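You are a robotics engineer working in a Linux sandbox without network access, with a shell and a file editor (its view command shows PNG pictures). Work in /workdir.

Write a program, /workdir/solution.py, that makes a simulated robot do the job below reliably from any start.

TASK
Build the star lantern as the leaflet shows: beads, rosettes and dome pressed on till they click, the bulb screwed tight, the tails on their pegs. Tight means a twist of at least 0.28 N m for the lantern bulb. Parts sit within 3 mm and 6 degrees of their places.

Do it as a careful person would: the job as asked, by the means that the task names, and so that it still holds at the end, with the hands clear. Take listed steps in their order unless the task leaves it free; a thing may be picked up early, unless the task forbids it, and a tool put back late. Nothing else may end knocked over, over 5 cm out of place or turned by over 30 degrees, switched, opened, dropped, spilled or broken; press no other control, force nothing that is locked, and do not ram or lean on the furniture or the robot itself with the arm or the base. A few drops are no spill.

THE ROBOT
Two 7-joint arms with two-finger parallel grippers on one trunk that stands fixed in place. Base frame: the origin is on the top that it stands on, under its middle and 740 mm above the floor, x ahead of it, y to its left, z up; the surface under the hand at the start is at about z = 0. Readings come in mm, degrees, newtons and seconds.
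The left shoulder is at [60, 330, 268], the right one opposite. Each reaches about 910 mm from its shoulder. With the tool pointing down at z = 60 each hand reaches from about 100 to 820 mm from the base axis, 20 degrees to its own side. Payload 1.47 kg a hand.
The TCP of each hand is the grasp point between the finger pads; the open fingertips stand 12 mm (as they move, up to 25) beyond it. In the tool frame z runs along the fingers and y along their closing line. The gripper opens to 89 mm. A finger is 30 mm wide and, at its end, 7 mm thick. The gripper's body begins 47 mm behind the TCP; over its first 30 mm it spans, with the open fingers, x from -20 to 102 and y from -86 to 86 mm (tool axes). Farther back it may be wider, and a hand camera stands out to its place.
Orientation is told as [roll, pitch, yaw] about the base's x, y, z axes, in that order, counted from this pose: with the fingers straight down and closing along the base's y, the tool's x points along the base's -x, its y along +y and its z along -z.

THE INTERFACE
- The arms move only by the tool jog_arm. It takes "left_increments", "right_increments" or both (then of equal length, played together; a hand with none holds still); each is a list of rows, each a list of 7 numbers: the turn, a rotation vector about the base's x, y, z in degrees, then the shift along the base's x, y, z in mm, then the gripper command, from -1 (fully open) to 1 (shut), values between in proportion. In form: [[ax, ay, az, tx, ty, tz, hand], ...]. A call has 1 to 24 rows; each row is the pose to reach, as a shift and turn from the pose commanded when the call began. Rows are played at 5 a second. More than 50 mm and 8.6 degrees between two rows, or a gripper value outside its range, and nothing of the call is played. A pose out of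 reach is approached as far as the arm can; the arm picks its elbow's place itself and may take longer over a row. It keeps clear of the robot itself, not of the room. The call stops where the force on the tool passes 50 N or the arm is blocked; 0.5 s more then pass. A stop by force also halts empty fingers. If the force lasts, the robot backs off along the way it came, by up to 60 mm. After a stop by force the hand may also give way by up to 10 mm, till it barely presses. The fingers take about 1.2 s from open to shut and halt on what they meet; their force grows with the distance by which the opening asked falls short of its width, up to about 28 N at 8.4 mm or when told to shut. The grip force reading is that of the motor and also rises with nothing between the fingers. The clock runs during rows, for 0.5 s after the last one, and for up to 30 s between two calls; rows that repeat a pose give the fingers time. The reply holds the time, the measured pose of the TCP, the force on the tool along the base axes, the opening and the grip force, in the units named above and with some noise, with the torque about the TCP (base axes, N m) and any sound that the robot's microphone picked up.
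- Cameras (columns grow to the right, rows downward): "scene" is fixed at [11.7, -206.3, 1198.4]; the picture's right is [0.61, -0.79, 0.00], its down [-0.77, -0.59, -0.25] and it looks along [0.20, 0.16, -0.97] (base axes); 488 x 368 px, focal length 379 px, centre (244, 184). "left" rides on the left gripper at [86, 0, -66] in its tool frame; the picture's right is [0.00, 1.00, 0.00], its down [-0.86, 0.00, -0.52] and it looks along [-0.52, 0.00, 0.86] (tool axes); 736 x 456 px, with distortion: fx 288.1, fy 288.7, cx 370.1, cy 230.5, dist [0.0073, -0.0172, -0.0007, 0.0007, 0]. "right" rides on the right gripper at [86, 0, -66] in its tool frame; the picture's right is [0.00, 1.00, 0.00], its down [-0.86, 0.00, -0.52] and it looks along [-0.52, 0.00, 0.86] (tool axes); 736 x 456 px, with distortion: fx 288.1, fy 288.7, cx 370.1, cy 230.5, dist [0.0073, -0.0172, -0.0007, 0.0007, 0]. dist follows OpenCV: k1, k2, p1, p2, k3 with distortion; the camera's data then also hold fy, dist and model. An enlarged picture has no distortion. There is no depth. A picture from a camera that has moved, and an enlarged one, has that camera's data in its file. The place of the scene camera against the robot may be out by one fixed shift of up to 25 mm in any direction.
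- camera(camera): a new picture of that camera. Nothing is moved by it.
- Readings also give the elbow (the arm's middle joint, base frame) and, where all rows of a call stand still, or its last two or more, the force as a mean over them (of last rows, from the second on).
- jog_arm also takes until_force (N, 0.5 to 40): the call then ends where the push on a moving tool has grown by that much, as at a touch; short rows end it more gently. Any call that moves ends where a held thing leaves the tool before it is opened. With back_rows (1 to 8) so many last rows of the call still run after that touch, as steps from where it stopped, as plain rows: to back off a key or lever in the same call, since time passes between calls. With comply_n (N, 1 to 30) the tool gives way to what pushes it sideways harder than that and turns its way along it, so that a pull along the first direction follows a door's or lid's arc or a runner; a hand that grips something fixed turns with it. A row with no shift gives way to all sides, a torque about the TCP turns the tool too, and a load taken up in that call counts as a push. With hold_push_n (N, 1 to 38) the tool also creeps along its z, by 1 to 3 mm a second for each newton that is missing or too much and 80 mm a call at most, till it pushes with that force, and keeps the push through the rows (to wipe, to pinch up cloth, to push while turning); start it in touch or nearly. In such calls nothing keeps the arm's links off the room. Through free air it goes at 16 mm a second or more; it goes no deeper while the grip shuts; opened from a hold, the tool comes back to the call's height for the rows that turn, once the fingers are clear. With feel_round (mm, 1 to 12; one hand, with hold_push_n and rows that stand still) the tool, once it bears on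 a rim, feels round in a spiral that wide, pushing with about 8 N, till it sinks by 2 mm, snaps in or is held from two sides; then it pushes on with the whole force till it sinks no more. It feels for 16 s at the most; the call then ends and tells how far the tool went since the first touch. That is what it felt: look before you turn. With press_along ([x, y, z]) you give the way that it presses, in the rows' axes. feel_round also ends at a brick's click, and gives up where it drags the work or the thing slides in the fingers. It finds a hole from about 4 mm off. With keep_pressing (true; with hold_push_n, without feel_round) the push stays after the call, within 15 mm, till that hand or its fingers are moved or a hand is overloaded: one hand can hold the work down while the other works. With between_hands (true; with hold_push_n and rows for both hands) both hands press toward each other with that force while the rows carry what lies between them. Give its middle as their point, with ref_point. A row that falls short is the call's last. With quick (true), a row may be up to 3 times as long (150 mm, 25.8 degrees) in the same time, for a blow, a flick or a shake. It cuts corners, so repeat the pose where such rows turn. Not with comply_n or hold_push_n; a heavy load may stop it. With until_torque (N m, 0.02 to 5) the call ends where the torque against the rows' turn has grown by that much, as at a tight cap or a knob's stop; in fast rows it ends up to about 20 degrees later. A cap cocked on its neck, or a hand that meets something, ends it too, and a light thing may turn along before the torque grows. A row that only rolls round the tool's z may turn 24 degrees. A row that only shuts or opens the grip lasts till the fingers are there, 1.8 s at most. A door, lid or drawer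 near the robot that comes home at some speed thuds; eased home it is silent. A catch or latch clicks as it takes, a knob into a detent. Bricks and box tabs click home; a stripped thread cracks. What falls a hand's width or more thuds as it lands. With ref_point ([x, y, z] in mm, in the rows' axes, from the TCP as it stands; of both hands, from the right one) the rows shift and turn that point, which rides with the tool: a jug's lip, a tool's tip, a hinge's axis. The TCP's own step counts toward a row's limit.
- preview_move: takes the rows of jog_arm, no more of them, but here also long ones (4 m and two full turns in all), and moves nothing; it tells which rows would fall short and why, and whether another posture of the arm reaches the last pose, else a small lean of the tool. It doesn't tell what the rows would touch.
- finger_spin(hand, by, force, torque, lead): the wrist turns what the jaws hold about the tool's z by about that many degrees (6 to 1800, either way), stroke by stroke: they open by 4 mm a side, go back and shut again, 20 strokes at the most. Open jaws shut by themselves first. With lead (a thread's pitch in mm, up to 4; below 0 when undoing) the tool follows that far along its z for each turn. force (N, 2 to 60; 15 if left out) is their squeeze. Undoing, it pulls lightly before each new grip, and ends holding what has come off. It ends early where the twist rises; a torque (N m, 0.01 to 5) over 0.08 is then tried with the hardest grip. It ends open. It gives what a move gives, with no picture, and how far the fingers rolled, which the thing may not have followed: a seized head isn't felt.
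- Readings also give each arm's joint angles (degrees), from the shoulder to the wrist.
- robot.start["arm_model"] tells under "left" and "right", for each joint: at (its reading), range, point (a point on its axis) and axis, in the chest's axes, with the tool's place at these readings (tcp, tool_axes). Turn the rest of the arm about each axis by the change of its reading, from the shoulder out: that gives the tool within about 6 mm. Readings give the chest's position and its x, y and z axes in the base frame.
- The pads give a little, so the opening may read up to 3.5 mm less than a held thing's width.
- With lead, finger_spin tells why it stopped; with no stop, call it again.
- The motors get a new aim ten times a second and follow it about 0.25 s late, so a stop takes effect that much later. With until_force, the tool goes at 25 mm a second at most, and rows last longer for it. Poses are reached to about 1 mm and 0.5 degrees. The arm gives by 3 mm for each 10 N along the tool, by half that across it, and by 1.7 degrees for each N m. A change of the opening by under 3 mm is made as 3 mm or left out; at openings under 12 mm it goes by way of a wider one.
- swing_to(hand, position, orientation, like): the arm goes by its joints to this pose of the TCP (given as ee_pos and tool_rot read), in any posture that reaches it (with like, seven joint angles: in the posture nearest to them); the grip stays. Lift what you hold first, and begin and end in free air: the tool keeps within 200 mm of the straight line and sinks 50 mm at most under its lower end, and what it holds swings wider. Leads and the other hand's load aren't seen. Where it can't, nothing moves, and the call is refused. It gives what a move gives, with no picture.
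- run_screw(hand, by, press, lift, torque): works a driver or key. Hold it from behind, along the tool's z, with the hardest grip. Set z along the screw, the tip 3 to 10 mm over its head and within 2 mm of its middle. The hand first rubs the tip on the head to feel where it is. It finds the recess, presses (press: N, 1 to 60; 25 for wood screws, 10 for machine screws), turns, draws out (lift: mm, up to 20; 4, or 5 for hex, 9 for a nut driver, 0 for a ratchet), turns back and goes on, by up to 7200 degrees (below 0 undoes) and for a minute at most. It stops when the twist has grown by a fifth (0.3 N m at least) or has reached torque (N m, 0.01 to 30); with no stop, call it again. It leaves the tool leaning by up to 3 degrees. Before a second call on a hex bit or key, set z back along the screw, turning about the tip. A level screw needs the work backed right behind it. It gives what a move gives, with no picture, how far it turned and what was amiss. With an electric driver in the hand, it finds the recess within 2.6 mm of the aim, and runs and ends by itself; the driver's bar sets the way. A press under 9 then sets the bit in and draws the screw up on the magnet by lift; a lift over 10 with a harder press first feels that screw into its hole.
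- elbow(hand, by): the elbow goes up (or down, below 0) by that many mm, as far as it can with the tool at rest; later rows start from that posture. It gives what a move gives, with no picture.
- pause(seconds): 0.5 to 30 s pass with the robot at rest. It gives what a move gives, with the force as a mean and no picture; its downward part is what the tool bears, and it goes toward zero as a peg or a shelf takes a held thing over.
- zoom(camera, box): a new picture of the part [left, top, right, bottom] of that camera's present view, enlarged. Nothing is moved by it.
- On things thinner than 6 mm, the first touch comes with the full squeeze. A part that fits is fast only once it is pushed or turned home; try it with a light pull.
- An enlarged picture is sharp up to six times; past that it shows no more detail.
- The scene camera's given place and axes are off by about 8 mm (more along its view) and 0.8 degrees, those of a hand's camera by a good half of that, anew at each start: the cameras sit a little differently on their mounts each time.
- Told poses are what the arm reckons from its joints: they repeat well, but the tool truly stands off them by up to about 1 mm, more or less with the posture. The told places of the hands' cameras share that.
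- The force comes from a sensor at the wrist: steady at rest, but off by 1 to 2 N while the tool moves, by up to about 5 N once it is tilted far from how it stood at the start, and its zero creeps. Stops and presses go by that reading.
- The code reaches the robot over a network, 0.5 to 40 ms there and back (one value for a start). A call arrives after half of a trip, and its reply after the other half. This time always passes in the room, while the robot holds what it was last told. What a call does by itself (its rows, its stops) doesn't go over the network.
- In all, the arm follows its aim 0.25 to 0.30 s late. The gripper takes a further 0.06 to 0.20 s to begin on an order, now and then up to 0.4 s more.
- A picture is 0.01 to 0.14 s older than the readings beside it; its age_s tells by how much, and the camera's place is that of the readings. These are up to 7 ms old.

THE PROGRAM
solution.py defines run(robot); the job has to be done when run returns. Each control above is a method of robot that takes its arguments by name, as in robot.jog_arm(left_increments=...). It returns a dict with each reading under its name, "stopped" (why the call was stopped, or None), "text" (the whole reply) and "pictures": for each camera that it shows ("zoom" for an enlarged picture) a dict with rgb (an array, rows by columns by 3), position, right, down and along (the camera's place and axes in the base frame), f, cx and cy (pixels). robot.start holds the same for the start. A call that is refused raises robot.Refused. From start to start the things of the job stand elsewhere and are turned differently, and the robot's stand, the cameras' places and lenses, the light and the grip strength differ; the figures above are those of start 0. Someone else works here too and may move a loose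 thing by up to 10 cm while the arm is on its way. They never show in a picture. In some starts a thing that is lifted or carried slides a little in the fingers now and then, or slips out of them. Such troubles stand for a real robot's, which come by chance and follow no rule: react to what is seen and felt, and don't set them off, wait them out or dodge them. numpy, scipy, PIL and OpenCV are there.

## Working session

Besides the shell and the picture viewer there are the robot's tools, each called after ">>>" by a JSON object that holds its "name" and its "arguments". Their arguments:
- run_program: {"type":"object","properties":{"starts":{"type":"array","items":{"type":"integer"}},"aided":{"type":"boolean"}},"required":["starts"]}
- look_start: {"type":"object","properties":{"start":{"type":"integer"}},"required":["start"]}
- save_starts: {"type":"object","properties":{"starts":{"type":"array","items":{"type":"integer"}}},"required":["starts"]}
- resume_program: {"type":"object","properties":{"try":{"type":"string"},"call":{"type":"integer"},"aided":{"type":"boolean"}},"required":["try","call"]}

Start 0 reads:
time_s: 0.0
left_ee_pos: [463.0, 17.1, 324.1]
left_tool_rot: [-0.1, -0.1, 0.0]
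left_wrist_force: [0.0, 0.0, 0.0]
left_wrist_torque: [0.0, 0.0, 0.0]
left_width: 88.8
left_finger_force: 0.0
left_joint angles: [26.5, 6.1, 12.1, 94.0, -1.4, 79.8, -141.2]
left_elbow: [128.9, 283.0, 554.0]
right_ee_pos: [108.8, -727.9, 249.7]
right_tool_rot: [-0.1, -0.2, -0.2]
right_wrist_force: [0.0, 0.0, 0.0]
right_wrist_torque: [0.0, 0.0, 0.0]
right_width: 88.8
right_finger_force: 0.0
right_joint angles: [-82.0, -14.0, -1.0, 128.1, 0.0, 65.8, 97.3]
right_elbow: [56.2, -310.0, 565.0]
chest position: [-0.2, 0.0, 268.0]
chest axes: [[1.0, 0.0, 0.0], [0.0, 1.0, 0.0], [0.0, 0.0, 1.0]]
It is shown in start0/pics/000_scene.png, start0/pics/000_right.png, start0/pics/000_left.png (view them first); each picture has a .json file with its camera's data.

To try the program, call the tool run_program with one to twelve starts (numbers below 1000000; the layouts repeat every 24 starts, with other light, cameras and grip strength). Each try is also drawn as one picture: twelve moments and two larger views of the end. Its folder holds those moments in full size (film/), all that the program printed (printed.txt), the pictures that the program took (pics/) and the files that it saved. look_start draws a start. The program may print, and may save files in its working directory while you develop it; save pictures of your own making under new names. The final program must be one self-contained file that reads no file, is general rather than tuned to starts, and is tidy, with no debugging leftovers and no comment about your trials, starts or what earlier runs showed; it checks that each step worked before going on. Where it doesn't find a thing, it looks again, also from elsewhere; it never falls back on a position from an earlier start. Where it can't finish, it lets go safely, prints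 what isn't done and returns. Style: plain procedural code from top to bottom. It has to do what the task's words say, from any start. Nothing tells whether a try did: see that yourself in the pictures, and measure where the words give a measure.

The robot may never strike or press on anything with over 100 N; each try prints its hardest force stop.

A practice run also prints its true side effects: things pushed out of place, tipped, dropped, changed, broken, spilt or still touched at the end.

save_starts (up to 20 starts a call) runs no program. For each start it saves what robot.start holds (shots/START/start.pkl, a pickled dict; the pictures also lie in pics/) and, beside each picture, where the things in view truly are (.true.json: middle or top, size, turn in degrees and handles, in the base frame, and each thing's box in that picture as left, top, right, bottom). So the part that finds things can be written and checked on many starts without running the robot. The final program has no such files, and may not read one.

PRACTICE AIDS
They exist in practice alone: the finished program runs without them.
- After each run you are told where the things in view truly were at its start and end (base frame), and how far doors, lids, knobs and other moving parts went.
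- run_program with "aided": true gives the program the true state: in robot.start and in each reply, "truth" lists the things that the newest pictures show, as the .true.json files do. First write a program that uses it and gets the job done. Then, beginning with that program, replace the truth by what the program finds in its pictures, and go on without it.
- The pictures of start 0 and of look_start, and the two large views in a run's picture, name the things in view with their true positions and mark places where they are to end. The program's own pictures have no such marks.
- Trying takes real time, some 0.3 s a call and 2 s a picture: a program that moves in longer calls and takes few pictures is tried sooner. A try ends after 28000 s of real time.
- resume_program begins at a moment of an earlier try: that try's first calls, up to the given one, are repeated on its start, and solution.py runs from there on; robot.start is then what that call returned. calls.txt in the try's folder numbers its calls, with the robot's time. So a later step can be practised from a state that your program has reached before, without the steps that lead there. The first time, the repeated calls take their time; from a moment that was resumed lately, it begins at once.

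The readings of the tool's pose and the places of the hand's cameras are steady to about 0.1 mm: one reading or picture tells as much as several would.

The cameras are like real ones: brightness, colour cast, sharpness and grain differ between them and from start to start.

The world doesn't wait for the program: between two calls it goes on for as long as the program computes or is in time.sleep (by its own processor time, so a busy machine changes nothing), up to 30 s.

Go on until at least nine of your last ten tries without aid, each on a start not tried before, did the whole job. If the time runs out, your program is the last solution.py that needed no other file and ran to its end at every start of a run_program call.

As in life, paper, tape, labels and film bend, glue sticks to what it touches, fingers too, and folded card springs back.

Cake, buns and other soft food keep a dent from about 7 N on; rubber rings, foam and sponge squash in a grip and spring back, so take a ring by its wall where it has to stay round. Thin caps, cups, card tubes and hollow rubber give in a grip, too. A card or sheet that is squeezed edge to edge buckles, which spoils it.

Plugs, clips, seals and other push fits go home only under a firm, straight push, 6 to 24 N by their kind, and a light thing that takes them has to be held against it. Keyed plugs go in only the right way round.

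```bash
cd /workdir; ls -laR . | head -50; cat start0/pics/*.json; nproc; free -g; python3 -c "import cv2, scipy, numpy; print(cv2.__version__, scipy.__version__, numpy.__version__)"
```

```text
.:
total 16
drwxr-xr-x  4 agent agent 4096 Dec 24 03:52 .
drwxr-xr-x 22 root  root  4096 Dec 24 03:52 ..
drwxr-xr-x  2 agent agent 4096 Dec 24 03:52 pics
drwxr-xr-x  3 agent agent 4096 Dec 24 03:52 start0

./pics:
total 8
drwxr-xr-x 2 agent agent 4096 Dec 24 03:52 .
drwxr-xr-x 4 agent agent 4096 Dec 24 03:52 ..

./start0:
total 12
drwxr-xr-x 3 agent agent 4096 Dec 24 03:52 .
drwxr-xr-x 4 agent agent 4096 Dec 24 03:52 ..
drwxr-xr-x 2 agent agent 4096 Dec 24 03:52 pics

./start0/pics:
total 1084
drwxr-xr-x 2 agent agent   4096 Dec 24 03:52 .
drwxr-xr-x 3 agent agent   4096 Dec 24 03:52 ..
-rw-r--r-- 1 agent agent    268 Jan  1  1970 000_left.json
-rw-r--r-- 1 agent agent 398968 Jan  1  1970 000_left.png
-rw-r--r-- 1 agent agent    272 Jan  1  1970 000_right.json
-rw-r--r-- 1 agent agent 383193 Jan  1  1970 000_right.png
-rw-r--r-- 1 agent agent    196 Jan  1  1970 000_scene.json
-rw-r--r-- 1 agent agent 302534 Jan  1  1970 000_scene.png
{"position": [376.1, 17.0, 390.0], "right": [0.0003, 1.0, -0.0016], "down": [0.8548, 0.0005, 0.519], "along": [0.519, -0.0016, -0.8548], "f": 288.1, "cx": 370.1, "cy": 230.5, "fy": 288.7, "dist": [0.0073, -0.0172, -0.0007, 0.0007, 0], "model": "radial", "age_s": 0.03}{"position": [22.0, -728.0, 315.4], "right": [0.0052, 1.0, -0.0028], "down": [0.8541, -0.003, 0.5202], "along": [0.5202, -0.0051, -0.8541], "f": 288.1, "cx": 370.1, "cy": 230.5, "fy": 288.7, "dist": [0.0073, -0.0172, -0.0007, 0.0007, 0], "model": "radial", "age_s": 0.039}{"position": [11.7, -206.3, 1198.4], "right": [0.6107, -0.7918, 0.0], "down": [-0.7658, -0.5906, -0.2545], "along":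 [0.2015, 0.1555, -0.9671], "f": 379.2, "cx": 244.0, "cy": 184.0, "age_s": 0.031}2
               total        used        free      shared  buff/cache   available
Mem:               3           0           3           0           0           3
Swap:              0           0           0
4.12.0 1.16.1 2.3.5
```

View /workdir/start0/pics/000_scene.png

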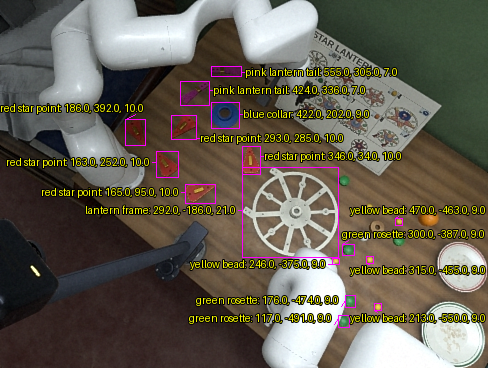

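View /workdir/start0/pics/000_right.png

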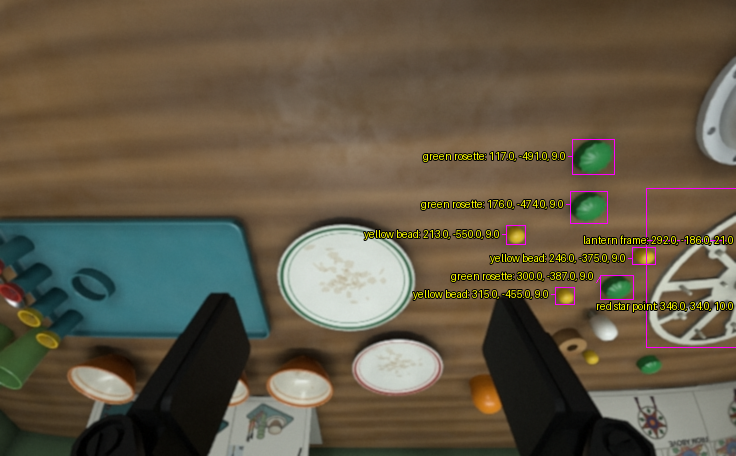

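View /workdir/start0/pics/000_left.png

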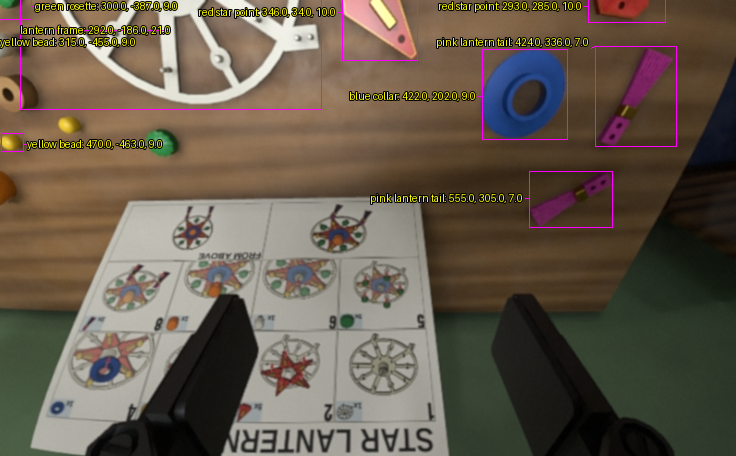

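>>> {"name": "save_starts", "arguments": {"starts": [0,1,2,3,4,5,6,7,8,9,10,11,12,13,14,15,16,17,18,19]}}

```text
shots/0: start.pkl, pics/000_scene.true.json, pics/000_right.true.json, pics/000_left.true.json
shots/1: start.pkl, pics/000_scene.true.json, pics/000_right.true.json, pics/000_left.true.json
shots/2: start.pkl, pics/000_scene.true.json, pics/000_right.true.json, pics/000_left.true.json
shots/3: start.pkl, pics/000_scene.true.json, pics/000_right.true.json, pics/000_left.true.json
shots/4: start.pkl, pics/000_scene.true.json, pics/000_right.true.json, pics/000_left.true.json
shots/5: start.pkl, pics/000_scene.true.json, pics/000_right.true.json, pics/000_left.true.json
shots/6: start.pkl, pics/000_scene.true.json, pics/000_right.true.json, pics/000_left.true.json
shots/7: start.pkl, pics/000_scene.true.json, pics/000_right.true.json, pics/000_left.true.json
shots/8: start.pkl, pics/000_scene.true.json, pics/000_right.true.json, pics/000_left.true.json
shots/9: start.pkl, pics/000_scene.true.json, pics/000_right.true.json, pics/000_left.true.json
shots/10: start.pkl, pics/000_scene.true.json, pics/000_right.true.json, pics/000_left.true.json
shots/11: start.pkl, pics/000_scene.true.json, pics/000_right.true.json, pics/000_left.true.json
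shots/12: start.pkl, pics/000_scene.true.json, pics/000_right.true.json, pics/000_left.true.json
shots/13: start.pkl, pics/000_scene.true.json, pics/000_right.true.json, pics/000_left.true.json
shots/14: start.pkl, pics/000_scene.true.json, pics/000_right.true.json, pics/000_left.true.json
shots/15: start.pkl, pics/000_scene.true.json, pics/000_right.true.json, pics/000_left.true.json
shots/16: start.pkl, pics/000_scene.true.json, pics/000_right.true.json, pics/000_left.true.json
shots/17: start.pkl, pics/000_scene.true.json, pics/000_right.true.json, pics/000_left.true.json
shots/18: start.pkl, pics/000_scene.true.json, pics/000_right.true.json, pics/000_left.true.json
shots/19: start.pkl, pics/000_scene.true.json, pics/000_right.true.json, pics/000_left.true.json
```

>>> {"name": "look_start", "arguments": {"start": 1}}

```text
time_s: 0.0
left_ee_pos: [441.7, 138.3, 261.7]
left_tool_rot: [0.0, 0.0, 0.0]
left_wrist_force: [0.0, 0.0, 0.0]
left_wrist_torque: [0.0, 0.0, 0.0]
left_width: 88.9
left_finger_force: 0.0
left_joint angles: [40.1, -9.5, -12.5, 121.4, -2.2, 67.9, -151.5]
left_elbow: [69.0, 337.1, 565.0]
right_ee_pos: [467.1, -274.2, 246.4]
right_tool_rot: [0.1, -0.1, -0.1]
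right_wrist_force: [0.0, 0.0, 0.0]
right_wrist_torque: [0.0, 0.0, 0.0]
right_width: 88.9
right_finger_force: 0.0
right_joint angles: [76.7, -26.6, -60.0, 125.4, -24.3, 70.3, -151.8]
right_elbow: [79.9, -445.1, 542.1]
chest position: [0.2, -0.1, 267.9]
chest axes: [[1.0, 0.0, 0.0], [0.0, 1.0, 0.0], [0.0, 0.0, 1.0]]
pictures: runs/002_start1/pics/000_scene.png, runs/002_start1/pics/000_right.png, runs/002_start1/pics/000_left.png
```

```bash
cd /workdir; ls -R shots/0 runs; for f in shots/0/pics/*.true.json; do echo $f; cat $f; echo; done; python3 -c "
import pickle
d=pickle.load(open('shots/0/start.pkl','rb'))
for k,v in d.items():
    if k!='pictures': print(k, v)
for k,v in d['pictures'].items(): print(k,{a:(b if a!='rgb' else b.shape) for a,b in v.items()})
"
```

```text
runs:
002_start1

runs/002_start1:
pics

runs/002_start1/pics:
000_left.json
000_left.png
000_right.json
000_right.png
000_scene.json
000_scene.png

shots/0:
pics
start.pkl

shots/0/pics:
000_left.json
000_left.png
000_left.true.json
000_right.json
000_right.png
000_right.true.json
000_scene.json
000_scene.png
000_scene.true.json
shots/0/pics/000_left.true.json
{"time_s": 0.0, "things": [{"name": "lantern frame", "centre": [292.0, -186.0, 21.0], "size": [274.0, 279.0, 41.0], "yaw": -176.0, "tilt": 0, "foot_top_z": [0.0, 41.0], "box": [20, -76, 321, 109]}, {"name": "red star point", "centre": [293.0, 285.0, 10.0], "size": [95.0, 61.0, 19.0], "yaw": 176.0, "tilt": 0, "foot_top_z": [0.0, 19.0], "box": [588, -68, 665, 22]}, {"name": "red star point", "centre": [165.0, 95.0, 10.0], "size": [95.0, 61.0, 19.0], "yaw": -32.0, "tilt": 0, "foot_top_z": [0.0, 19.0]}, {"name": "red star point", "centre": [163.0, 252.0, 10.0], "size": [95.0, 61.0, 19.0], "yaw": 74.0, "tilt": 0, "foot_top_z": [0.0, 19.0]}, {"name":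 "red star point", "centre": [186.0, 392.0, 10.0], "size": [95.0, 61.0, 19.0], "yaw": -111.0, "tilt": 0, "foot_top_z": [0.0, 19.0]}, {"name": "red star point", "centre": [346.0, 34.0, 10.0], "size": [95.0, 61.0, 19.0], "yaw": 43.0, "tilt": 0, "foot_top_z": [0.0, 19.0], "box": [342, -41, 417, 60]}, {"name": "blue collar", "centre": [422.0, 202.0, 9.0], "size": [98.0, 98.0, 18.0], "yaw": -9.0, "tilt": 0, "foot_top_z": [0.0, 18.0], "box": [482, 49, 567, 139]}, {"name": "pink lantern tail", "centre": [555.0, 305.0, 7.0], "size": [106.0, 36.0, 14.0], "yaw": -52.0, "tilt": 0, "foot_top_z": [0.0, 14.0], "box": [529, 171, 612, 227]}, {"name": "pink lantern tail", "centre": [424.0, 336.0, 7.0], "size": [106.0, 36.0, 14.0], "yaw": 166.0, "tilt": 0, "foot_top_z": [0.0, 14.0], "box": [595, 46, 676, 146]}, {"name": "yellow bead", "centre": [470.0, -463.0, 9.0], "size": [19.0, 19.0, 17.0], "yaw": -60.0, "tilt": 0, "foot_top_z": [0.0, 17.0], "box": [1, 133, 23, 151]}, {"name": "green rosette", "centre": [176.0, -474.0, 9.0], "size": [34.0, 34.0, 18.0], "yaw": -47.0, "tilt": 0, "foot_top_z": [0.0, 18.0]}, {"name": "yellow bead", "centre": [315.0, -455.0, 9.0], "size": [19.0, 19.0, 17.0], "yaw": 168.0, "tilt": 0, "foot_top_z": [0.0, 17.0], "box": [-24, 8, -7, 39]}, {"name": "green rosette", "centre": [300.0, -387.0, 9.0], "size": [34.0, 34.0, 18.0], "yaw": 127.0, "tilt": 0, "foot_top_z": [0.0, 18.0], "box": [-10, -32, 31, 19]}, {"name": "yellow bead", "centre": [246.0, -375.0, 9.0], "size": [19.0, 19.0, 17.0], "yaw": 176.0, "tilt": 0, "foot_top_z": [0.0, 17.0]}, {"name": "green rosette", "centre": [117.0, -491.0, 9.0], "size": [34.0, 34.0, 18.0], "yaw": -170.0, "tilt": 0, "foot_top_z": [0.0, 18.0]}, {"name": "yellow bead", "centre": [213.0, -550.0, 9.0], "size": [19.0, 19.0, 17.0], "yaw":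 -78.0, "tilt": 0, "foot_top_z": [0.0, 17.0]}]}
shots/0/pics/000_right.true.json
{"time_s": 0.0, "things": [{"name": "lantern frame", "centre": [292.0, -186.0, 21.0], "size": [274.0, 279.0, 41.0], "yaw": -176.0, "tilt": 0, "foot_top_z": [0.0, 41.0], "box": [646, 188, 804, 347]}, {"name": "red star point", "centre": [293.0, 285.0, 10.0], "size": [95.0, 61.0, 19.0], "yaw": 176.0, "tilt": 0, "foot_top_z": [0.0, 19.0]}, {"name": "red star point", "centre": [165.0, 95.0, 10.0], "size": [95.0, 61.0, 19.0], "yaw": -32.0, "tilt": 0, "foot_top_z": [0.0, 19.0]}, {"name": "red star point", "centre": [163.0, 252.0, 10.0], "size": [95.0, 61.0, 19.0], "yaw": 74.0, "tilt": 0, "foot_top_z": [0.0, 19.0]}, {"name": "red star point", "centre": [186.0, 392.0, 10.0], "size": [95.0, 61.0, 19.0], "yaw": -111.0, "tilt": 0, "foot_top_z": [0.0, 19.0]}, {"name": "red star point", "centre": [346.0, 34.0, 10.0], "size": [95.0, 61.0, 19.0], "yaw": 43.0, "tilt": 0, "foot_top_z": [0.0, 19.0], "box": [798, 286, 803, 303]}, {"name": "blue collar", "centre": [422.0, 202.0, 9.0], "size": [98.0, 98.0, 18.0], "yaw": -9.0, "tilt": 0, "foot_top_z": [0.0, 18.0]}, {"name": "pink lantern tail", "centre": [555.0, 305.0, 7.0], "size": [106.0, 36.0, 14.0], "yaw": -52.0, "tilt": 0, "foot_top_z": [0.0, 14.0]}, {"name": "pink lantern tail", "centre": [424.0, 336.0, 7.0], "size": [106.0, 36.0, 14.0], "yaw": 166.0, "tilt": 0, "foot_top_z": [0.0, 14.0]}, {"name": "yellow bead", "centre": [470.0, -463.0, 9.0], "size": [19.0, 19.0, 17.0], "yaw": -60.0, "tilt": 0, "foot_top_z": [0.0, 17.0]}, {"name": "green rosette", "centre": [176.0, -474.0, 9.0], "size": [34.0, 34.0, 18.0], "yaw": -47.0, "tilt": 0, "foot_top_z": [0.0, 18.0], "box": [570, 191, 607, 223]}, {"name": "yellow bead", "centre": [315.0, -455.0, 9.0], "size": [19.0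, 19.0, 17.0], "yaw": 168.0, "tilt": 0, "foot_top_z": [0.0, 17.0], "box": [555, 287, 574, 304]}, {"name": "green rosette", "centre": [300.0, -387.0, 9.0], "size": [34.0, 34.0, 18.0], "yaw": 127.0, "tilt": 0, "foot_top_z": [0.0, 18.0], "box": [600, 275, 633, 299]}, {"name": "yellow bead", "centre": [246.0, -375.0, 9.0], "size": [19.0, 19.0, 17.0], "yaw": 176.0, "tilt": 0, "foot_top_z": [0.0, 17.0], "box": [632, 247, 655, 264]}, {"name": "green rosette", "centre": [117.0, -491.0, 9.0], "size": [34.0, 34.0, 18.0], "yaw": -170.0, "tilt": 0, "foot_top_z": [0.0, 18.0], "box": [572, 139, 614, 174]}, {"name": "yellow bead", "centre": [213.0, -550.0, 9.0], "size": [19.0, 19.0, 17.0], "yaw": -78.0, "tilt": 0, "foot_top_z": [0.0, 17.0], "box": [506, 225, 525, 244]}]}
shots/0/pics/000_scene.true.json
{"time_s": 0.0, "things": [{"name": "lantern frame", "centre": [292.0, -186.0, 21.0], "size": [274.0, 279.0, 41.0], "yaw": -176.0, "tilt": 0, "foot_top_z": [0.0, 41.0], "box": [242, 167, 338, 257]}, {"name": "red star point", "centre": [293.0, 285.0, 10.0], "size": [95.0, 61.0, 19.0], "yaw": 176.0, "tilt": 0, "foot_top_z": [0.0, 19.0], "box": [171, 115, 196, 139]}, {"name": "red star point", "centre": [165.0, 95.0, 10.0], "size": [95.0, 61.0, 19.0], "yaw": -32.0, "tilt": 0, "foot_top_z": [0.0, 19.0], "box": [185, 184, 215, 203]}, {"name": "red star point", "centre": [163.0, 252.0, 10.0], "size": [95.0, 61.0, 19.0], "yaw": 74.0, "tilt": 0, "foot_top_z": [0.0, 19.0], "box": [156, 151, 178, 177]}, {"name": "red star point", "centre": [186.0, 392.0, 10.0], "size": [95.0, 61.0, 19.0], "yaw": -111.0, "tilt": 0, "foot_top_z": [0.0, 19.0], "box": [125, 119, 145, 145]}, {"name": "red star point", "centre": [346.0, 34.0, 10.0], "size": [95.0, 61.0, 19.0], "yaw": 43.0, "tilt": 0, "foot_top_z": [0.0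, 19.0], "box": [242, 146, 260, 174]}, {"name": "blue collar", "centre": [422.0, 202.0, 9.0], "size": [98.0, 98.0, 18.0], "yaw": -9.0, "tilt": 0, "foot_top_z": [0.0, 18.0], "box": [211, 102, 239, 128]}, {"name": "pink lantern tail", "centre": [555.0, 305.0, 7.0], "size": [106.0, 36.0, 14.0], "yaw": -52.0, "tilt": 0, "foot_top_z": [0.0, 14.0], "box": [211, 66, 241, 76]}, {"name": "pink lantern tail", "centre": [424.0, 336.0, 7.0], "size": [106.0, 36.0, 14.0], "yaw": 166.0, "tilt": 0, "foot_top_z": [0.0, 14.0], "box": [180, 81, 209, 105]}, {"name": "yellow bead", "centre": [470.0, -463.0, 9.0], "size": [19.0, 19.0, 17.0], "yaw": -60.0, "tilt": 0, "foot_top_z": [0.0, 17.0], "box": [395, 218, 402, 225]}, {"name": "green rosette", "centre": [176.0, -474.0, 9.0], "size": [34.0, 34.0, 18.0], "yaw": -47.0, "tilt": 0, "foot_top_z": [0.0, 18.0], "box": [345, 295, 355, 307]}, {"name": "yellow bead", "centre": [315.0, -455.0, 9.0], "size": [19.0, 19.0, 17.0], "yaw": 168.0, "tilt": 0, "foot_top_z": [0.0, 17.0], "box": [366, 256, 373, 263]}, {"name": "green rosette", "centre": [300.0, -387.0, 9.0], "size": [34.0, 34.0, 18.0], "yaw": 127.0, "tilt": 0, "foot_top_z": [0.0, 18.0], "box": [342, 244, 354, 255]}, {"name": "yellow bead", "centre": [246.0, -375.0, 9.0], "size": [19.0, 19.0, 17.0], "yaw": 176.0, "tilt": 0, "foot_top_z": [0.0, 17.0], "box": [332, 258, 339, 264]}, {"name": "green rosette", "centre": [117.0, -491.0, 9.0], "size": [34.0, 34.0, 18.0], "yaw": -170.0, "tilt": 0, "foot_top_z": [0.0, 18.0], "box": [338, 315, 349, 327]}, {"name": "yellow bead", "centre": [213.0, -550.0, 9.0], "size": [19.0, 19.0, 17.0], "yaw": -78.0, "tilt": 0, "foot_top_z": [0.0, 17.0], "box": [374, 303, 381, 310]}]}
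stopped None
text time_s: 0.0
left_ee_pos: [463.0, 17.1, 324.1]
left_tool_rot: [-0.1, -0.1, 0.0]
left_wrist_force: [0.0, 0.0, 0.0]
left_wrist_torque: [0.0, 0.0, 0.0]
left_width: 88.8
left_finger_force: 0.0
left_joint angles: [26.5, 6.1, 12.1, 94.0, -1.4, 79.8, -141.2]
left_elbow: [128.9, 283.0, 554.0]
right_ee_pos: [108.8, -727.9, 249.7]
right_tool_rot: [-0.1, -0.2, -0.2]
right_wrist_force: [0.0, 0.0, 0.0]
right_wrist_torque: [0.0, 0.0, 0.0]
right_width: 88.8
right_finger_force: 0.0
right_joint angles: [-82.0, -14.0, -1.0, 128.1, 0.0, 65.8, 97.3]
right_elbow: [56.2, -310.0, 565.0]
chest position: [-0.2, 0.0, 268.0]
chest axes: [[1.0, 0.0, 0.0], [0.0, 1.0, 0.0], [0.0, 0.0, 1.0]]
time_s 0.0
left_ee_pos [463.0, 17.1, 324.1]
left_tool_rot [-0.1, -0.1, 0.0]
left_wrist_force [0.0, 0.0, 0.0]
left_wrist_torque [0.0, 0.0, 0.0]
left_width 88.8
left_finger_force 0.0
left_joint angles [26.5, 6.1, 12.1, 94.0, -1.4, 79.8, -141.2]
left_elbow [128.9, 283.0, 554.0]
right_ee_pos [108.8, -727.9, 249.7]
right_tool_rot [-0.1, -0.2, -0.2]
right_wrist_force [0.0, 0.0, 0.0]
right_wrist_torque [0.0, 0.0, 0.0]
right_width 88.8
right_finger_force 0.0
right_joint angles [-82.0, -14.0, -1.0, 128.1, 0.0, 65.8, 97.3]
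right_elbow [56.2, -310.0, 565.0]
chest position [-0.2, 0.0, 268.0]
chest axes [[1.0, 0.0, 0.0], [0.0, 1.0, 0.0], [0.0, 0.0, 1.0]]
arm_model {'left': {'at': [26.49, 6.11, 12.15, 94.03, -1.35, 79.85, -141.18], 'range': [[-175.0, 175.0], [-116.0, 118.0], [-175.0, 175.0], [-3.0, 181.0], [-175.0, 175.0], [-95.0, 178.0], [-175.0, 175.0]], 'point': [[60.0, 330.0, 0.0], [60.0, 330.0, 0.0], [87.9, 316.1, 291.4], [128.7, 283.4, 285.9], [403.2, 65.1, 302.7], [403.2, 65.1, 302.7], [462.6, 17.4, 205.9]], 'axis': [[0.0, 0.0, -1.0], [0.446, 0.8951, 0.0], [-0.0953, 0.0475, -0.9943], [0.6233, 0.7817, -0.0224], [-0.7676, 0.617, 0.1737], [0.6266, 0.7793, 0.0008], [-0.0025, 0.001, 1.0]], 'slides': [False, False, False, False, False, False, False], 'tcp': [463.0, 17.2, 56.1], 'tool_axes': [[-1.0, -0.0004, -0.0025], [-0.0004, 1.0, -0.001], [0.0025, -0.001, -1.0]]}, 'right': {'at': [-82.0, -14.05, -1.02, 128.07, -0.04, 65.8, 97.27], 'range': [[-175.0, 175.0], [-116.0, 118.0], [-175.0, 175.0], [-3.0, 181.0], [-175.0, 175.0], [-95.0, 178.0], [-175.0, 175.0]], 'point': [[60.0, -330.0, 0.0], [60.0, -330.0, 0.0], [50.1, -259.6, 284.3], [56.3, -310.1, 297.0], [98.6, -651.9, 228.3], [98.6, -651.9, 228.3], [108.3, -727.6, 131.6]], 'axis': [[0.0, 0.0, 1.0], [0.9903, 0.1392, 0.0], [-0.0338, 0.2404, 0.9701], [0.9925, 0.1222, 0.0043], [0.1133, -0.9063, -0.4072], [0.9925, 0.1225, 0.0036], [0.0039, -0.0025, -1.0]], 'slides': [False, False, False, False, False, False, False], 'tcp': [108.9, -727.9, -18.2], 'tool_axes': [[-1.0, 0.0041, -0.004], [0.0041, 1.0, -0.0025], [0.0039, -0.0025, -1.0]]}}
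scene {'position': array([  11.7, -206.3, 1198.4]), 'right': array([ 0.6107, -0.7918,  0.    ]), 'down': array([-0.7658, -0.5906, -0.2545]), 'along': array([ 0.2015,  0.1555, -0.9671]), 'f': 379.2, 'cx': 244.0, 'cy': 184.0, 'age_s': 0.031, 'rgb': (368, 488, 3)}
right {'position': array([  22. , -728. ,  315.4]), 'right': array([ 0.0052,  1.    , -0.0028]), 'down': array([ 0.8541, -0.003 ,  0.5202]), 'along': array([ 0.5202, -0.0051, -0.8541]), 'f': 288.1, 'cx': 370.1, 'cy': 230.5, 'fy': 288.7, 'dist': array([ 0.0073, -0.0172, -0.0007,  0.0007,  0.    ]), 'model': 'radial', 'age_s': 0.039, 'rgb': (456, 736, 3)}
left {'position': array([376.1,  17. , 390. ]), 'right': array([ 3.0e-04,  1.0e+00, -1.6e-03]), 'down': array([8.548e-01, 5.000e-04, 5.190e-01]), 'along': array([ 0.519 , -0.0016, -0.8548]), 'f': 288.1, 'cx': 370.1, 'cy': 230.5, 'fy': 288.7, 'dist': array([ 0.0073, -0.0172, -0.0007,  0.0007,  0.    ]), 'model': 'radial', 'age_s': 0.03, 'rgb': (456, 736, 3)}
```

View /workdir/runs/002_start1/pics/000_scene.png

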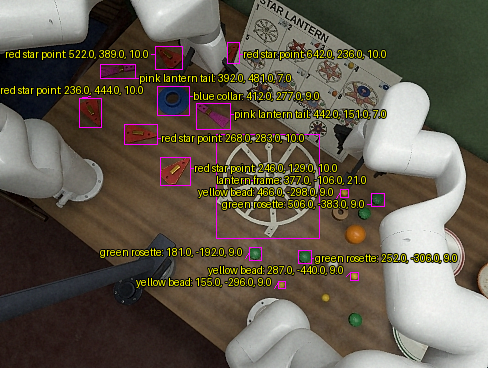

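>>> {"name": "save_starts", "arguments": {"starts": [20,21,22,23]}}

```text
shots/20: start.pkl, pics/000_scene.true.json, pics/000_right.true.json, pics/000_left.true.json
shots/21: start.pkl, pics/000_scene.true.json, pics/000_right.true.json, pics/000_left.true.json
shots/22: start.pkl, pics/000_scene.true.json, pics/000_right.true.json, pics/000_left.true.json
shots/23: start.pkl, pics/000_scene.true.json, pics/000_right.true.json, pics/000_left.true.json
```

```bash
cd /workdir; mkdir -p dev; cat > dev/mont.py <<'E'
import sys,cv2,numpy as np
def mont(ims,cols,out,scale=1):
    ims=[cv2.imread(i) if isinstance(i,str) else i for i in ims]
    ims=[cv2.resize(i,None,fx=scale,fy=scale,interpolation=cv2.INTER_AREA if scale<1 else cv2.INTER_CUBIC) for i in ims]
    h=max(i.shape[0] for i in ims);w=max(i.shape[1] for i in ims)
    rows=(len(ims)+cols-1)//cols
    M=np.zeros((rows*h,cols*w,3),np.uint8)
    for k,i in enumerate(ims):
        if i.ndim==2: i=cv2.cvtColor(i,cv2.COLOR_GRAY2BGR)
        M[k//cols*h:k//cols*h+i.shape[0],k%cols*w:k%cols*w+i.shape[1]]=i
    cv2.imwrite(out,M)
if __name__=='__main__':
    mont(sys.argv[4:],int(sys.argv[2]),sys.argv[1],float(sys.argv[3]))
E
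python3 dev/mont.py pics/m1.png 4 1 $(for i in $(seq 0 11); do echo shots/$i/pics/000_scene.png; done); python3 dev/mont.py pics/m2.png 4 1 $(for i in $(seq 12 23); do echo shots/$i/pics/000_scene.png; done)
python3 - <<'E'
import json,pickle
for i in range(24):
    d=pickle.load(open(f'shots/{i}/start.pkl','rb'))
    t=json.load(open(f'shots/{i}/pics/000_scene.true.json'))['things']
    print(i,d['left_ee_pos'],d['right_ee_pos'],d['chest position'],d['pictures']['scene']['position'],d['pictures']['scene']['f'],d['pictures']['left']['f'],len(t))
    print('   ',[(x['name'].split()[-1],x['centre'][:2],x['yaw'],x['size']) for x in t if 'frame' in x['name']], set((x['name'],tuple(x['size'])) for x in t))
E
```

```text
0 [463.0, 17.1, 324.1] [108.8, -727.9, 249.7] [-0.2, 0.0, 268.0] [  11.7 -206.3 1198.4] 379.2 288.1 16
    [('frame', [292.0, -186.0], -176.0, [274.0, 279.0, 41.0])] {('red star point', (95.0, 61.0, 19.0)), ('yellow bead', (19.0, 19.0, 17.0)), ('green rosette', (34.0, 34.0, 18.0)), ('lantern frame', (274.0, 279.0, 41.0)), ('blue collar', (98.0, 98.0, 18.0)), ('pink lantern tail', (106.0, 36.0, 14.0))}
1 [441.7, 138.3, 261.7] [467.1, -274.2, 246.4] [0.2, -0.1, 267.9] [  56.8 -242.1 1103.1] 403.5 288.1 16
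    [('frame', [377.0, -106.0], -88.0, [274.0, 279.0, 41.0])] {('red star point', (95.0, 61.0, 19.0)), ('yellow bead', (19.0, 19.0, 17.0)), ('green rosette', (34.0, 34.0, 18.0)), ('lantern frame', (274.0, 279.0, 41.0)), ('blue collar', (98.0, 98.0, 18.0)), ('pink lantern tail', (106.0, 36.0, 14.0))}
2 [461.7, 35.8, 242.6] [465.8, -375.7, 305.2] [0.1, 0.2, 268.1] [ -279.9 -1279.2   381.4] 505.5 288.1 16
    [('frame', [284.0, -192.0], 173.0, [274.0, 279.0, 41.0])] {('red star point', (95.0, 61.0, 19.0)), ('yellow bead', (19.0, 19.0, 17.0)), ('green rosette', (34.0, 34.0, 18.0)), ('lantern frame', (274.0, 279.0, 41.0)), ('blue collar', (98.0, 98.0, 18.0)), ('pink lantern tail', (106.0, 36.0, 14.0))}
3 [461.8, -19.8, 334.8] [94.6, -729.0, 256.0] [0.0, -0.0, 267.7] [  65.6 -174.3 1177.2] 443.0 288.1 16
    [('frame', [359.0, -225.0], -90.0, [274.0, 279.0, 41.0])] {('red star point', (95.0, 61.0, 19.0)), ('yellow bead', (19.0, 19.0, 17.0)), ('green rosette', (34.0, 34.0, 18.0)), ('lantern frame', (274.0, 279.0, 41.0)), ('blue collar', (98.0, 98.0, 18.0)), ('pink lantern tail', (106.0, 36.0, 14.0))}
4 [553.0, 7.9, 270.8] [89.5, -729.2, 260.0] [0.2, 0.1, 268.1] [-370.   479.4  687.7] 366.3 288.1 16
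    [('frame', [359.0, -225.0], -90.0, [274.0, 279.0, 41.0])] {('red star point', (95.0, 61.0, 19.0)), ('yellow bead', (19.0, 19.0, 17.0)), ('green rosette', (34.0, 34.0, 18.0)), ('lantern frame', (274.0, 279.0, 41.0)), ('blue collar', (98.0, 98.0, 18.0)), ('pink lantern tail', (106.0, 36.0, 14.0))}
5 [390.5, 508.1, 309.8] [461.1, 35.0, 346.5] [0.0, 0.0, 267.9] [ -62.  1128.7  663.1] 389.3 288.1 16
    [('frame', [269.0, 244.0], 93.0, [274.0, 279.0, 41.0])] {('red star point', (95.0, 61.0, 19.0)), ('yellow bead', (19.0, 19.0, 17.0)), ('green rosette', (34.0, 34.0, 18.0)), ('lantern frame', (274.0, 279.0, 41.0)), ('blue collar', (98.0, 98.0, 18.0)), ('pink lantern tail', (106.0, 36.0, 14.0))}
6 [388.6, 48.3, 314.9] [415.2, -389.4, 253.9] [0.1, 0.1, 268.1] [130.7 818.8 706.4] 364.6 288.1 16
    [('frame', [359.0, -125.0], -90.0, [274.0, 279.0, 41.0])] {('red star point', (95.0, 61.0, 19.0)), ('yellow bead', (19.0, 19.0, 17.0)), ('green rosette', (34.0, 34.0, 18.0)), ('lantern frame', (274.0, 279.0, 41.0)), ('blue collar', (98.0, 98.0, 18.0)), ('pink lantern tail', (106.0, 36.0, 14.0))}
7 [523.6, 29.3, 287.6] [347.3, -305.4, 336.1] [0.0, 0.1, 267.8] [-138.8 -493.9  893. ] 377.0 288.1 16
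    [('frame', [359.0, -125.0], -90.0, [274.0, 279.0, 41.0])] {('red star point', (95.0, 61.0, 19.0)), ('yellow bead', (19.0, 19.0, 17.0)), ('green rosette', (34.0, 34.0, 18.0)), ('lantern frame', (274.0, 279.0, 41.0)), ('blue collar', (98.0, 98.0, 18.0)), ('pink lantern tail', (106.0, 36.0, 14.0))}
8 [186.3, 710.2, 243.7] [460.5, 47.8, 339.6] [0.1, -0.0, 268.0] [  37.2 -133.2  957. ] 328.3 288.1 16
    [('frame', [382.0, 381.0], -88.0, [274.0, 279.0, 41.0])] {('red star point', (95.0, 61.0, 19.0)), ('yellow bead', (19.0, 19.0, 17.0)), ('green rosette', (34.0, 34.0, 18.0)), ('lantern frame', (274.0, 279.0, 41.0)), ('blue collar', (98.0, 98.0, 18.0)), ('pink lantern tail', (106.0, 36.0, 14.0))}
9 [390.5, -30.2, 317.0] [487.1, -401.8, 312.1] [-0.1, -0.1, 267.9] [ -59.5 -483.4 1402.7] 505.5 288.1 16
    [('frame', [283.0, -220.0], -180.0, [274.0, 279.0, 41.0])] {('red star point', (95.0, 61.0, 19.0)), ('yellow bead', (19.0, 19.0, 17.0)), ('green rosette', (34.0, 34.0, 18.0)), ('lantern frame', (274.0, 279.0, 41.0)), ('blue collar', (98.0, 98.0, 18.0)), ('pink lantern tail', (106.0, 36.0, 14.0))}
10 [389.3, 42.5, 280.1] [398.8, -355.1, 266.0] [-0.1, 0.1, 268.1] [-386.5 -938.5  918.4] 505.5 288.1 16
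    [('frame', [359.0, -125.0], -90.0, [274.0, 279.0, 41.0])] {('red star point', (95.0, 61.0, 19.0)), ('yellow bead', (19.0, 19.0, 17.0)), ('green rosette', (34.0, 34.0, 18.0)), ('lantern frame', (274.0, 279.0, 41.0)), ('blue collar', (98.0, 98.0, 18.0)), ('pink lantern tail', (106.0, 36.0, 14.0))}
11 [370.2, 128.5, 305.2] [451.7, -233.2, 257.1] [0.1, -0.1, 268.0] [ -72.2 -156.9 1126.5] 456.0 288.1 16
    [('frame', [358.0, -124.0], -92.0, [274.0, 279.0, 41.0])] {('red star point', (95.0, 61.0, 19.0)), ('yellow bead', (19.0, 19.0, 17.0)), ('green rosette', (34.0, 34.0, 18.0)), ('lantern frame', (274.0, 279.0, 41.0)), ('blue collar', (98.0, 98.0, 18.0)), ('pink lantern tail', (106.0, 36.0, 14.0))}
12 [458.3, -66.6, 216.3] [68.7, -730.5, 333.0] [0.2, -0.2, 267.9] [ -196.6 -1067.1   341.4] 505.5 288.1 16
    [('frame', [323.0, -226.0], -90.0, [274.0, 279.0, 41.0])] {('red star point', (95.0, 61.0, 19.0)), ('yellow bead', (19.0, 19.0, 17.0)), ('green rosette', (34.0, 34.0, 18.0)), ('lantern frame', (274.0, 279.0, 41.0)), ('blue collar', (98.0, 98.0, 18.0)), ('pink lantern tail', (106.0, 36.0, 14.0))}
13 [381.4, 86.9, 303.8] [399.5, -235.0, 299.3] [0.2, -0.0, 268.2] [  73.4 -263.8 1147.9] 474.1 288.1 16
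    [('frame', [378.0, -136.0], -86.0, [274.0, 279.0, 41.0])] {('red star point', (95.0, 61.0, 19.0)), ('yellow bead', (19.0, 19.0, 17.0)), ('green rosette', (34.0, 34.0, 18.0)), ('lantern frame', (274.0, 279.0, 41.0)), ('blue collar', (98.0, 98.0, 18.0)), ('pink lantern tail', (106.0, 36.0, 14.0))}
14 [462.3, 20.9, 333.7] [108.4, -727.4, 300.8] [-0.0, -0.1, 268.0] [ -217.8 -1061.6   331.3] 387.1 288.1 16
    [('frame', [365.0, -205.0], -89.0, [274.0, 279.0, 41.0])] {('red star point', (95.0, 61.0, 19.0)), ('yellow bead', (19.0, 19.0, 17.0)), ('green rosette', (34.0, 34.0, 18.0)), ('lantern frame', (274.0, 279.0, 41.0)), ('blue collar', (98.0, 98.0, 18.0)), ('pink lantern tail', (106.0, 36.0, 14.0))}
15 [387.2, -62.5, 329.0] [187.2, -710.1, 328.3] [0.0, 0.0, 268.0] [ -617.7 -1095.2   591. ] 505.5 288.1 16
    [('frame', [303.0, -142.0], 95.0, [274.0, 279.0, 41.0])] {('red star point', (95.0, 61.0, 19.0)), ('yellow bead', (19.0, 19.0, 17.0)), ('green rosette', (34.0, 34.0, 18.0)), ('lantern frame', (274.0, 279.0, 41.0)), ('blue collar', (98.0, 98.0, 18.0)), ('pink lantern tail', (106.0, 36.0, 14.0))}
16 [387.3, 60.2, 306.0] [412.9, -425.0, 254.2] [0.2, 0.1, 268.1] [ -55.8   39.2 1124.4] 505.5 288.1 16
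    [('frame', [381.0, -158.0], 1.0, [274.0, 279.0, 41.0])] {('red star point', (95.0, 61.0, 19.0)), ('yellow bead', (19.0, 19.0, 17.0)), ('green rosette', (34.0, 34.0, 18.0)), ('lantern frame', (274.0, 279.0, 41.0)), ('blue collar', (98.0, 98.0, 18.0)), ('pink lantern tail', (106.0, 36.0, 14.0))}
17 [509.6, -11.7, 236.4] [367.1, -405.2, 305.3] [0.1, 0.2, 268.0] [  15.7 -217.2 1163. ] 391.7 288.1 16
    [('frame', [344.0, -206.0], -92.0, [274.0, 279.0, 41.0])] {('red star point', (95.0, 61.0, 19.0)), ('yellow bead', (19.0, 19.0, 17.0)), ('green rosette', (34.0, 34.0, 18.0)), ('lantern frame', (274.0, 279.0, 41.0)), ('blue collar', (98.0, 98.0, 18.0)), ('pink lantern tail', (106.0, 36.0, 14.0))}
18 [455.9, 78.4, 254.3] [367.1, -281.8, 340.2] [-0.0, 0.1, 268.0] [ 176.1 -956.5  428.1] 457.7 288.1 16
    [('frame', [269.0, -113.0], 8.0, [274.0, 279.0, 41.0])] {('red star point', (95.0, 61.0, 19.0)), ('yellow bead', (19.0, 19.0, 17.0)), ('green rosette', (34.0, 34.0, 18.0)), ('lantern frame', (274.0, 279.0, 41.0)), ('blue collar', (98.0, 98.0, 18.0)), ('pink lantern tail', (106.0, 36.0, 14.0))}
19 [462.8, -4.4, 251.1] [101.5, -728.1, 320.3] [0.2, -0.2, 268.1] [ -549.8 -1126.8   634.7] 505.5 288.1 16
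    [('frame', [338.0, -211.0], -90.0, [274.0, 279.0, 41.0])] {('red star point', (95.0, 61.0, 19.0)), ('yellow bead', (19.0, 19.0, 17.0)), ('green rosette', (34.0, 34.0, 18.0)), ('lantern frame', (274.0, 279.0, 41.0)), ('blue collar', (98.0, 98.0, 18.0)), ('pink lantern tail', (106.0, 36.0, 14.0))}
20 [462.6, 2.5, 334.9] [386.0, -488.0, 281.7] [0.2, 0.2, 268.1] [-536.1 -803.6  895.4] 505.5 288.1 16
    [('frame', [374.0, -234.0], -87.0, [274.0, 279.0, 41.0])] {('red star point', (95.0, 61.0, 19.0)), ('yellow bead', (19.0, 19.0, 17.0)), ('green rosette', (34.0, 34.0, 18.0)), ('lantern frame', (274.0, 279.0, 41.0)), ('blue collar', (98.0, 98.0, 18.0)), ('pink lantern tail', (106.0, 36.0, 14.0))}
21 [388.4, 51.1, 293.8] [421.5, -273.2, 297.3] [0.1, 0.1, 268.1] [-110.  -916.3  348. ] 505.5 288.1 16
    [('frame', [310.0, -118.0], 178.0, [274.0, 279.0, 41.0])] {('red star point', (95.0, 61.0, 19.0)), ('yellow bead', (19.0, 19.0, 17.0)), ('green rosette', (34.0, 34.0, 18.0)), ('lantern frame', (274.0, 279.0, 41.0)), ('blue collar', (98.0, 98.0, 18.0)), ('pink lantern tail', (106.0, 36.0, 14.0))}
22 [187.0, 709.7, 298.0] [387.1, 57.2, 278.6] [-0.1, 0.0, 268.1] [-148.9 -259.1  702.7] 459.0 288.1 16
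    [('frame', [381.0, 443.0], -175.0, [274.0, 279.0, 41.0])] {('red star point', (95.0, 61.0, 19.0)), ('yellow bead', (19.0, 19.0, 17.0)), ('green rosette', (34.0, 34.0, 18.0)), ('lantern frame', (274.0, 279.0, 41.0)), ('blue collar', (98.0, 98.0, 18.0)), ('pink lantern tail', (106.0, 36.0, 14.0))}
23 [388.9, -42.7, 333.7] [210.5, -700.9, 278.3] [-0.1, -0.0, 268.0] [   9.9 -378.4 1182.9] 290.5 288.1 16
    [('frame', [264.0, -133.0], 176.0, [274.0, 279.0, 41.0])] {('red star point', (95.0, 61.0, 19.0)), ('yellow bead', (19.0, 19.0, 17.0)), ('green rosette', (34.0, 34.0, 18.0)), ('lantern frame', (274.0, 279.0, 41.0)), ('blue collar', (98.0, 98.0, 18.0)), ('pink lantern tail', (106.0, 36.0, 14.0))}
```

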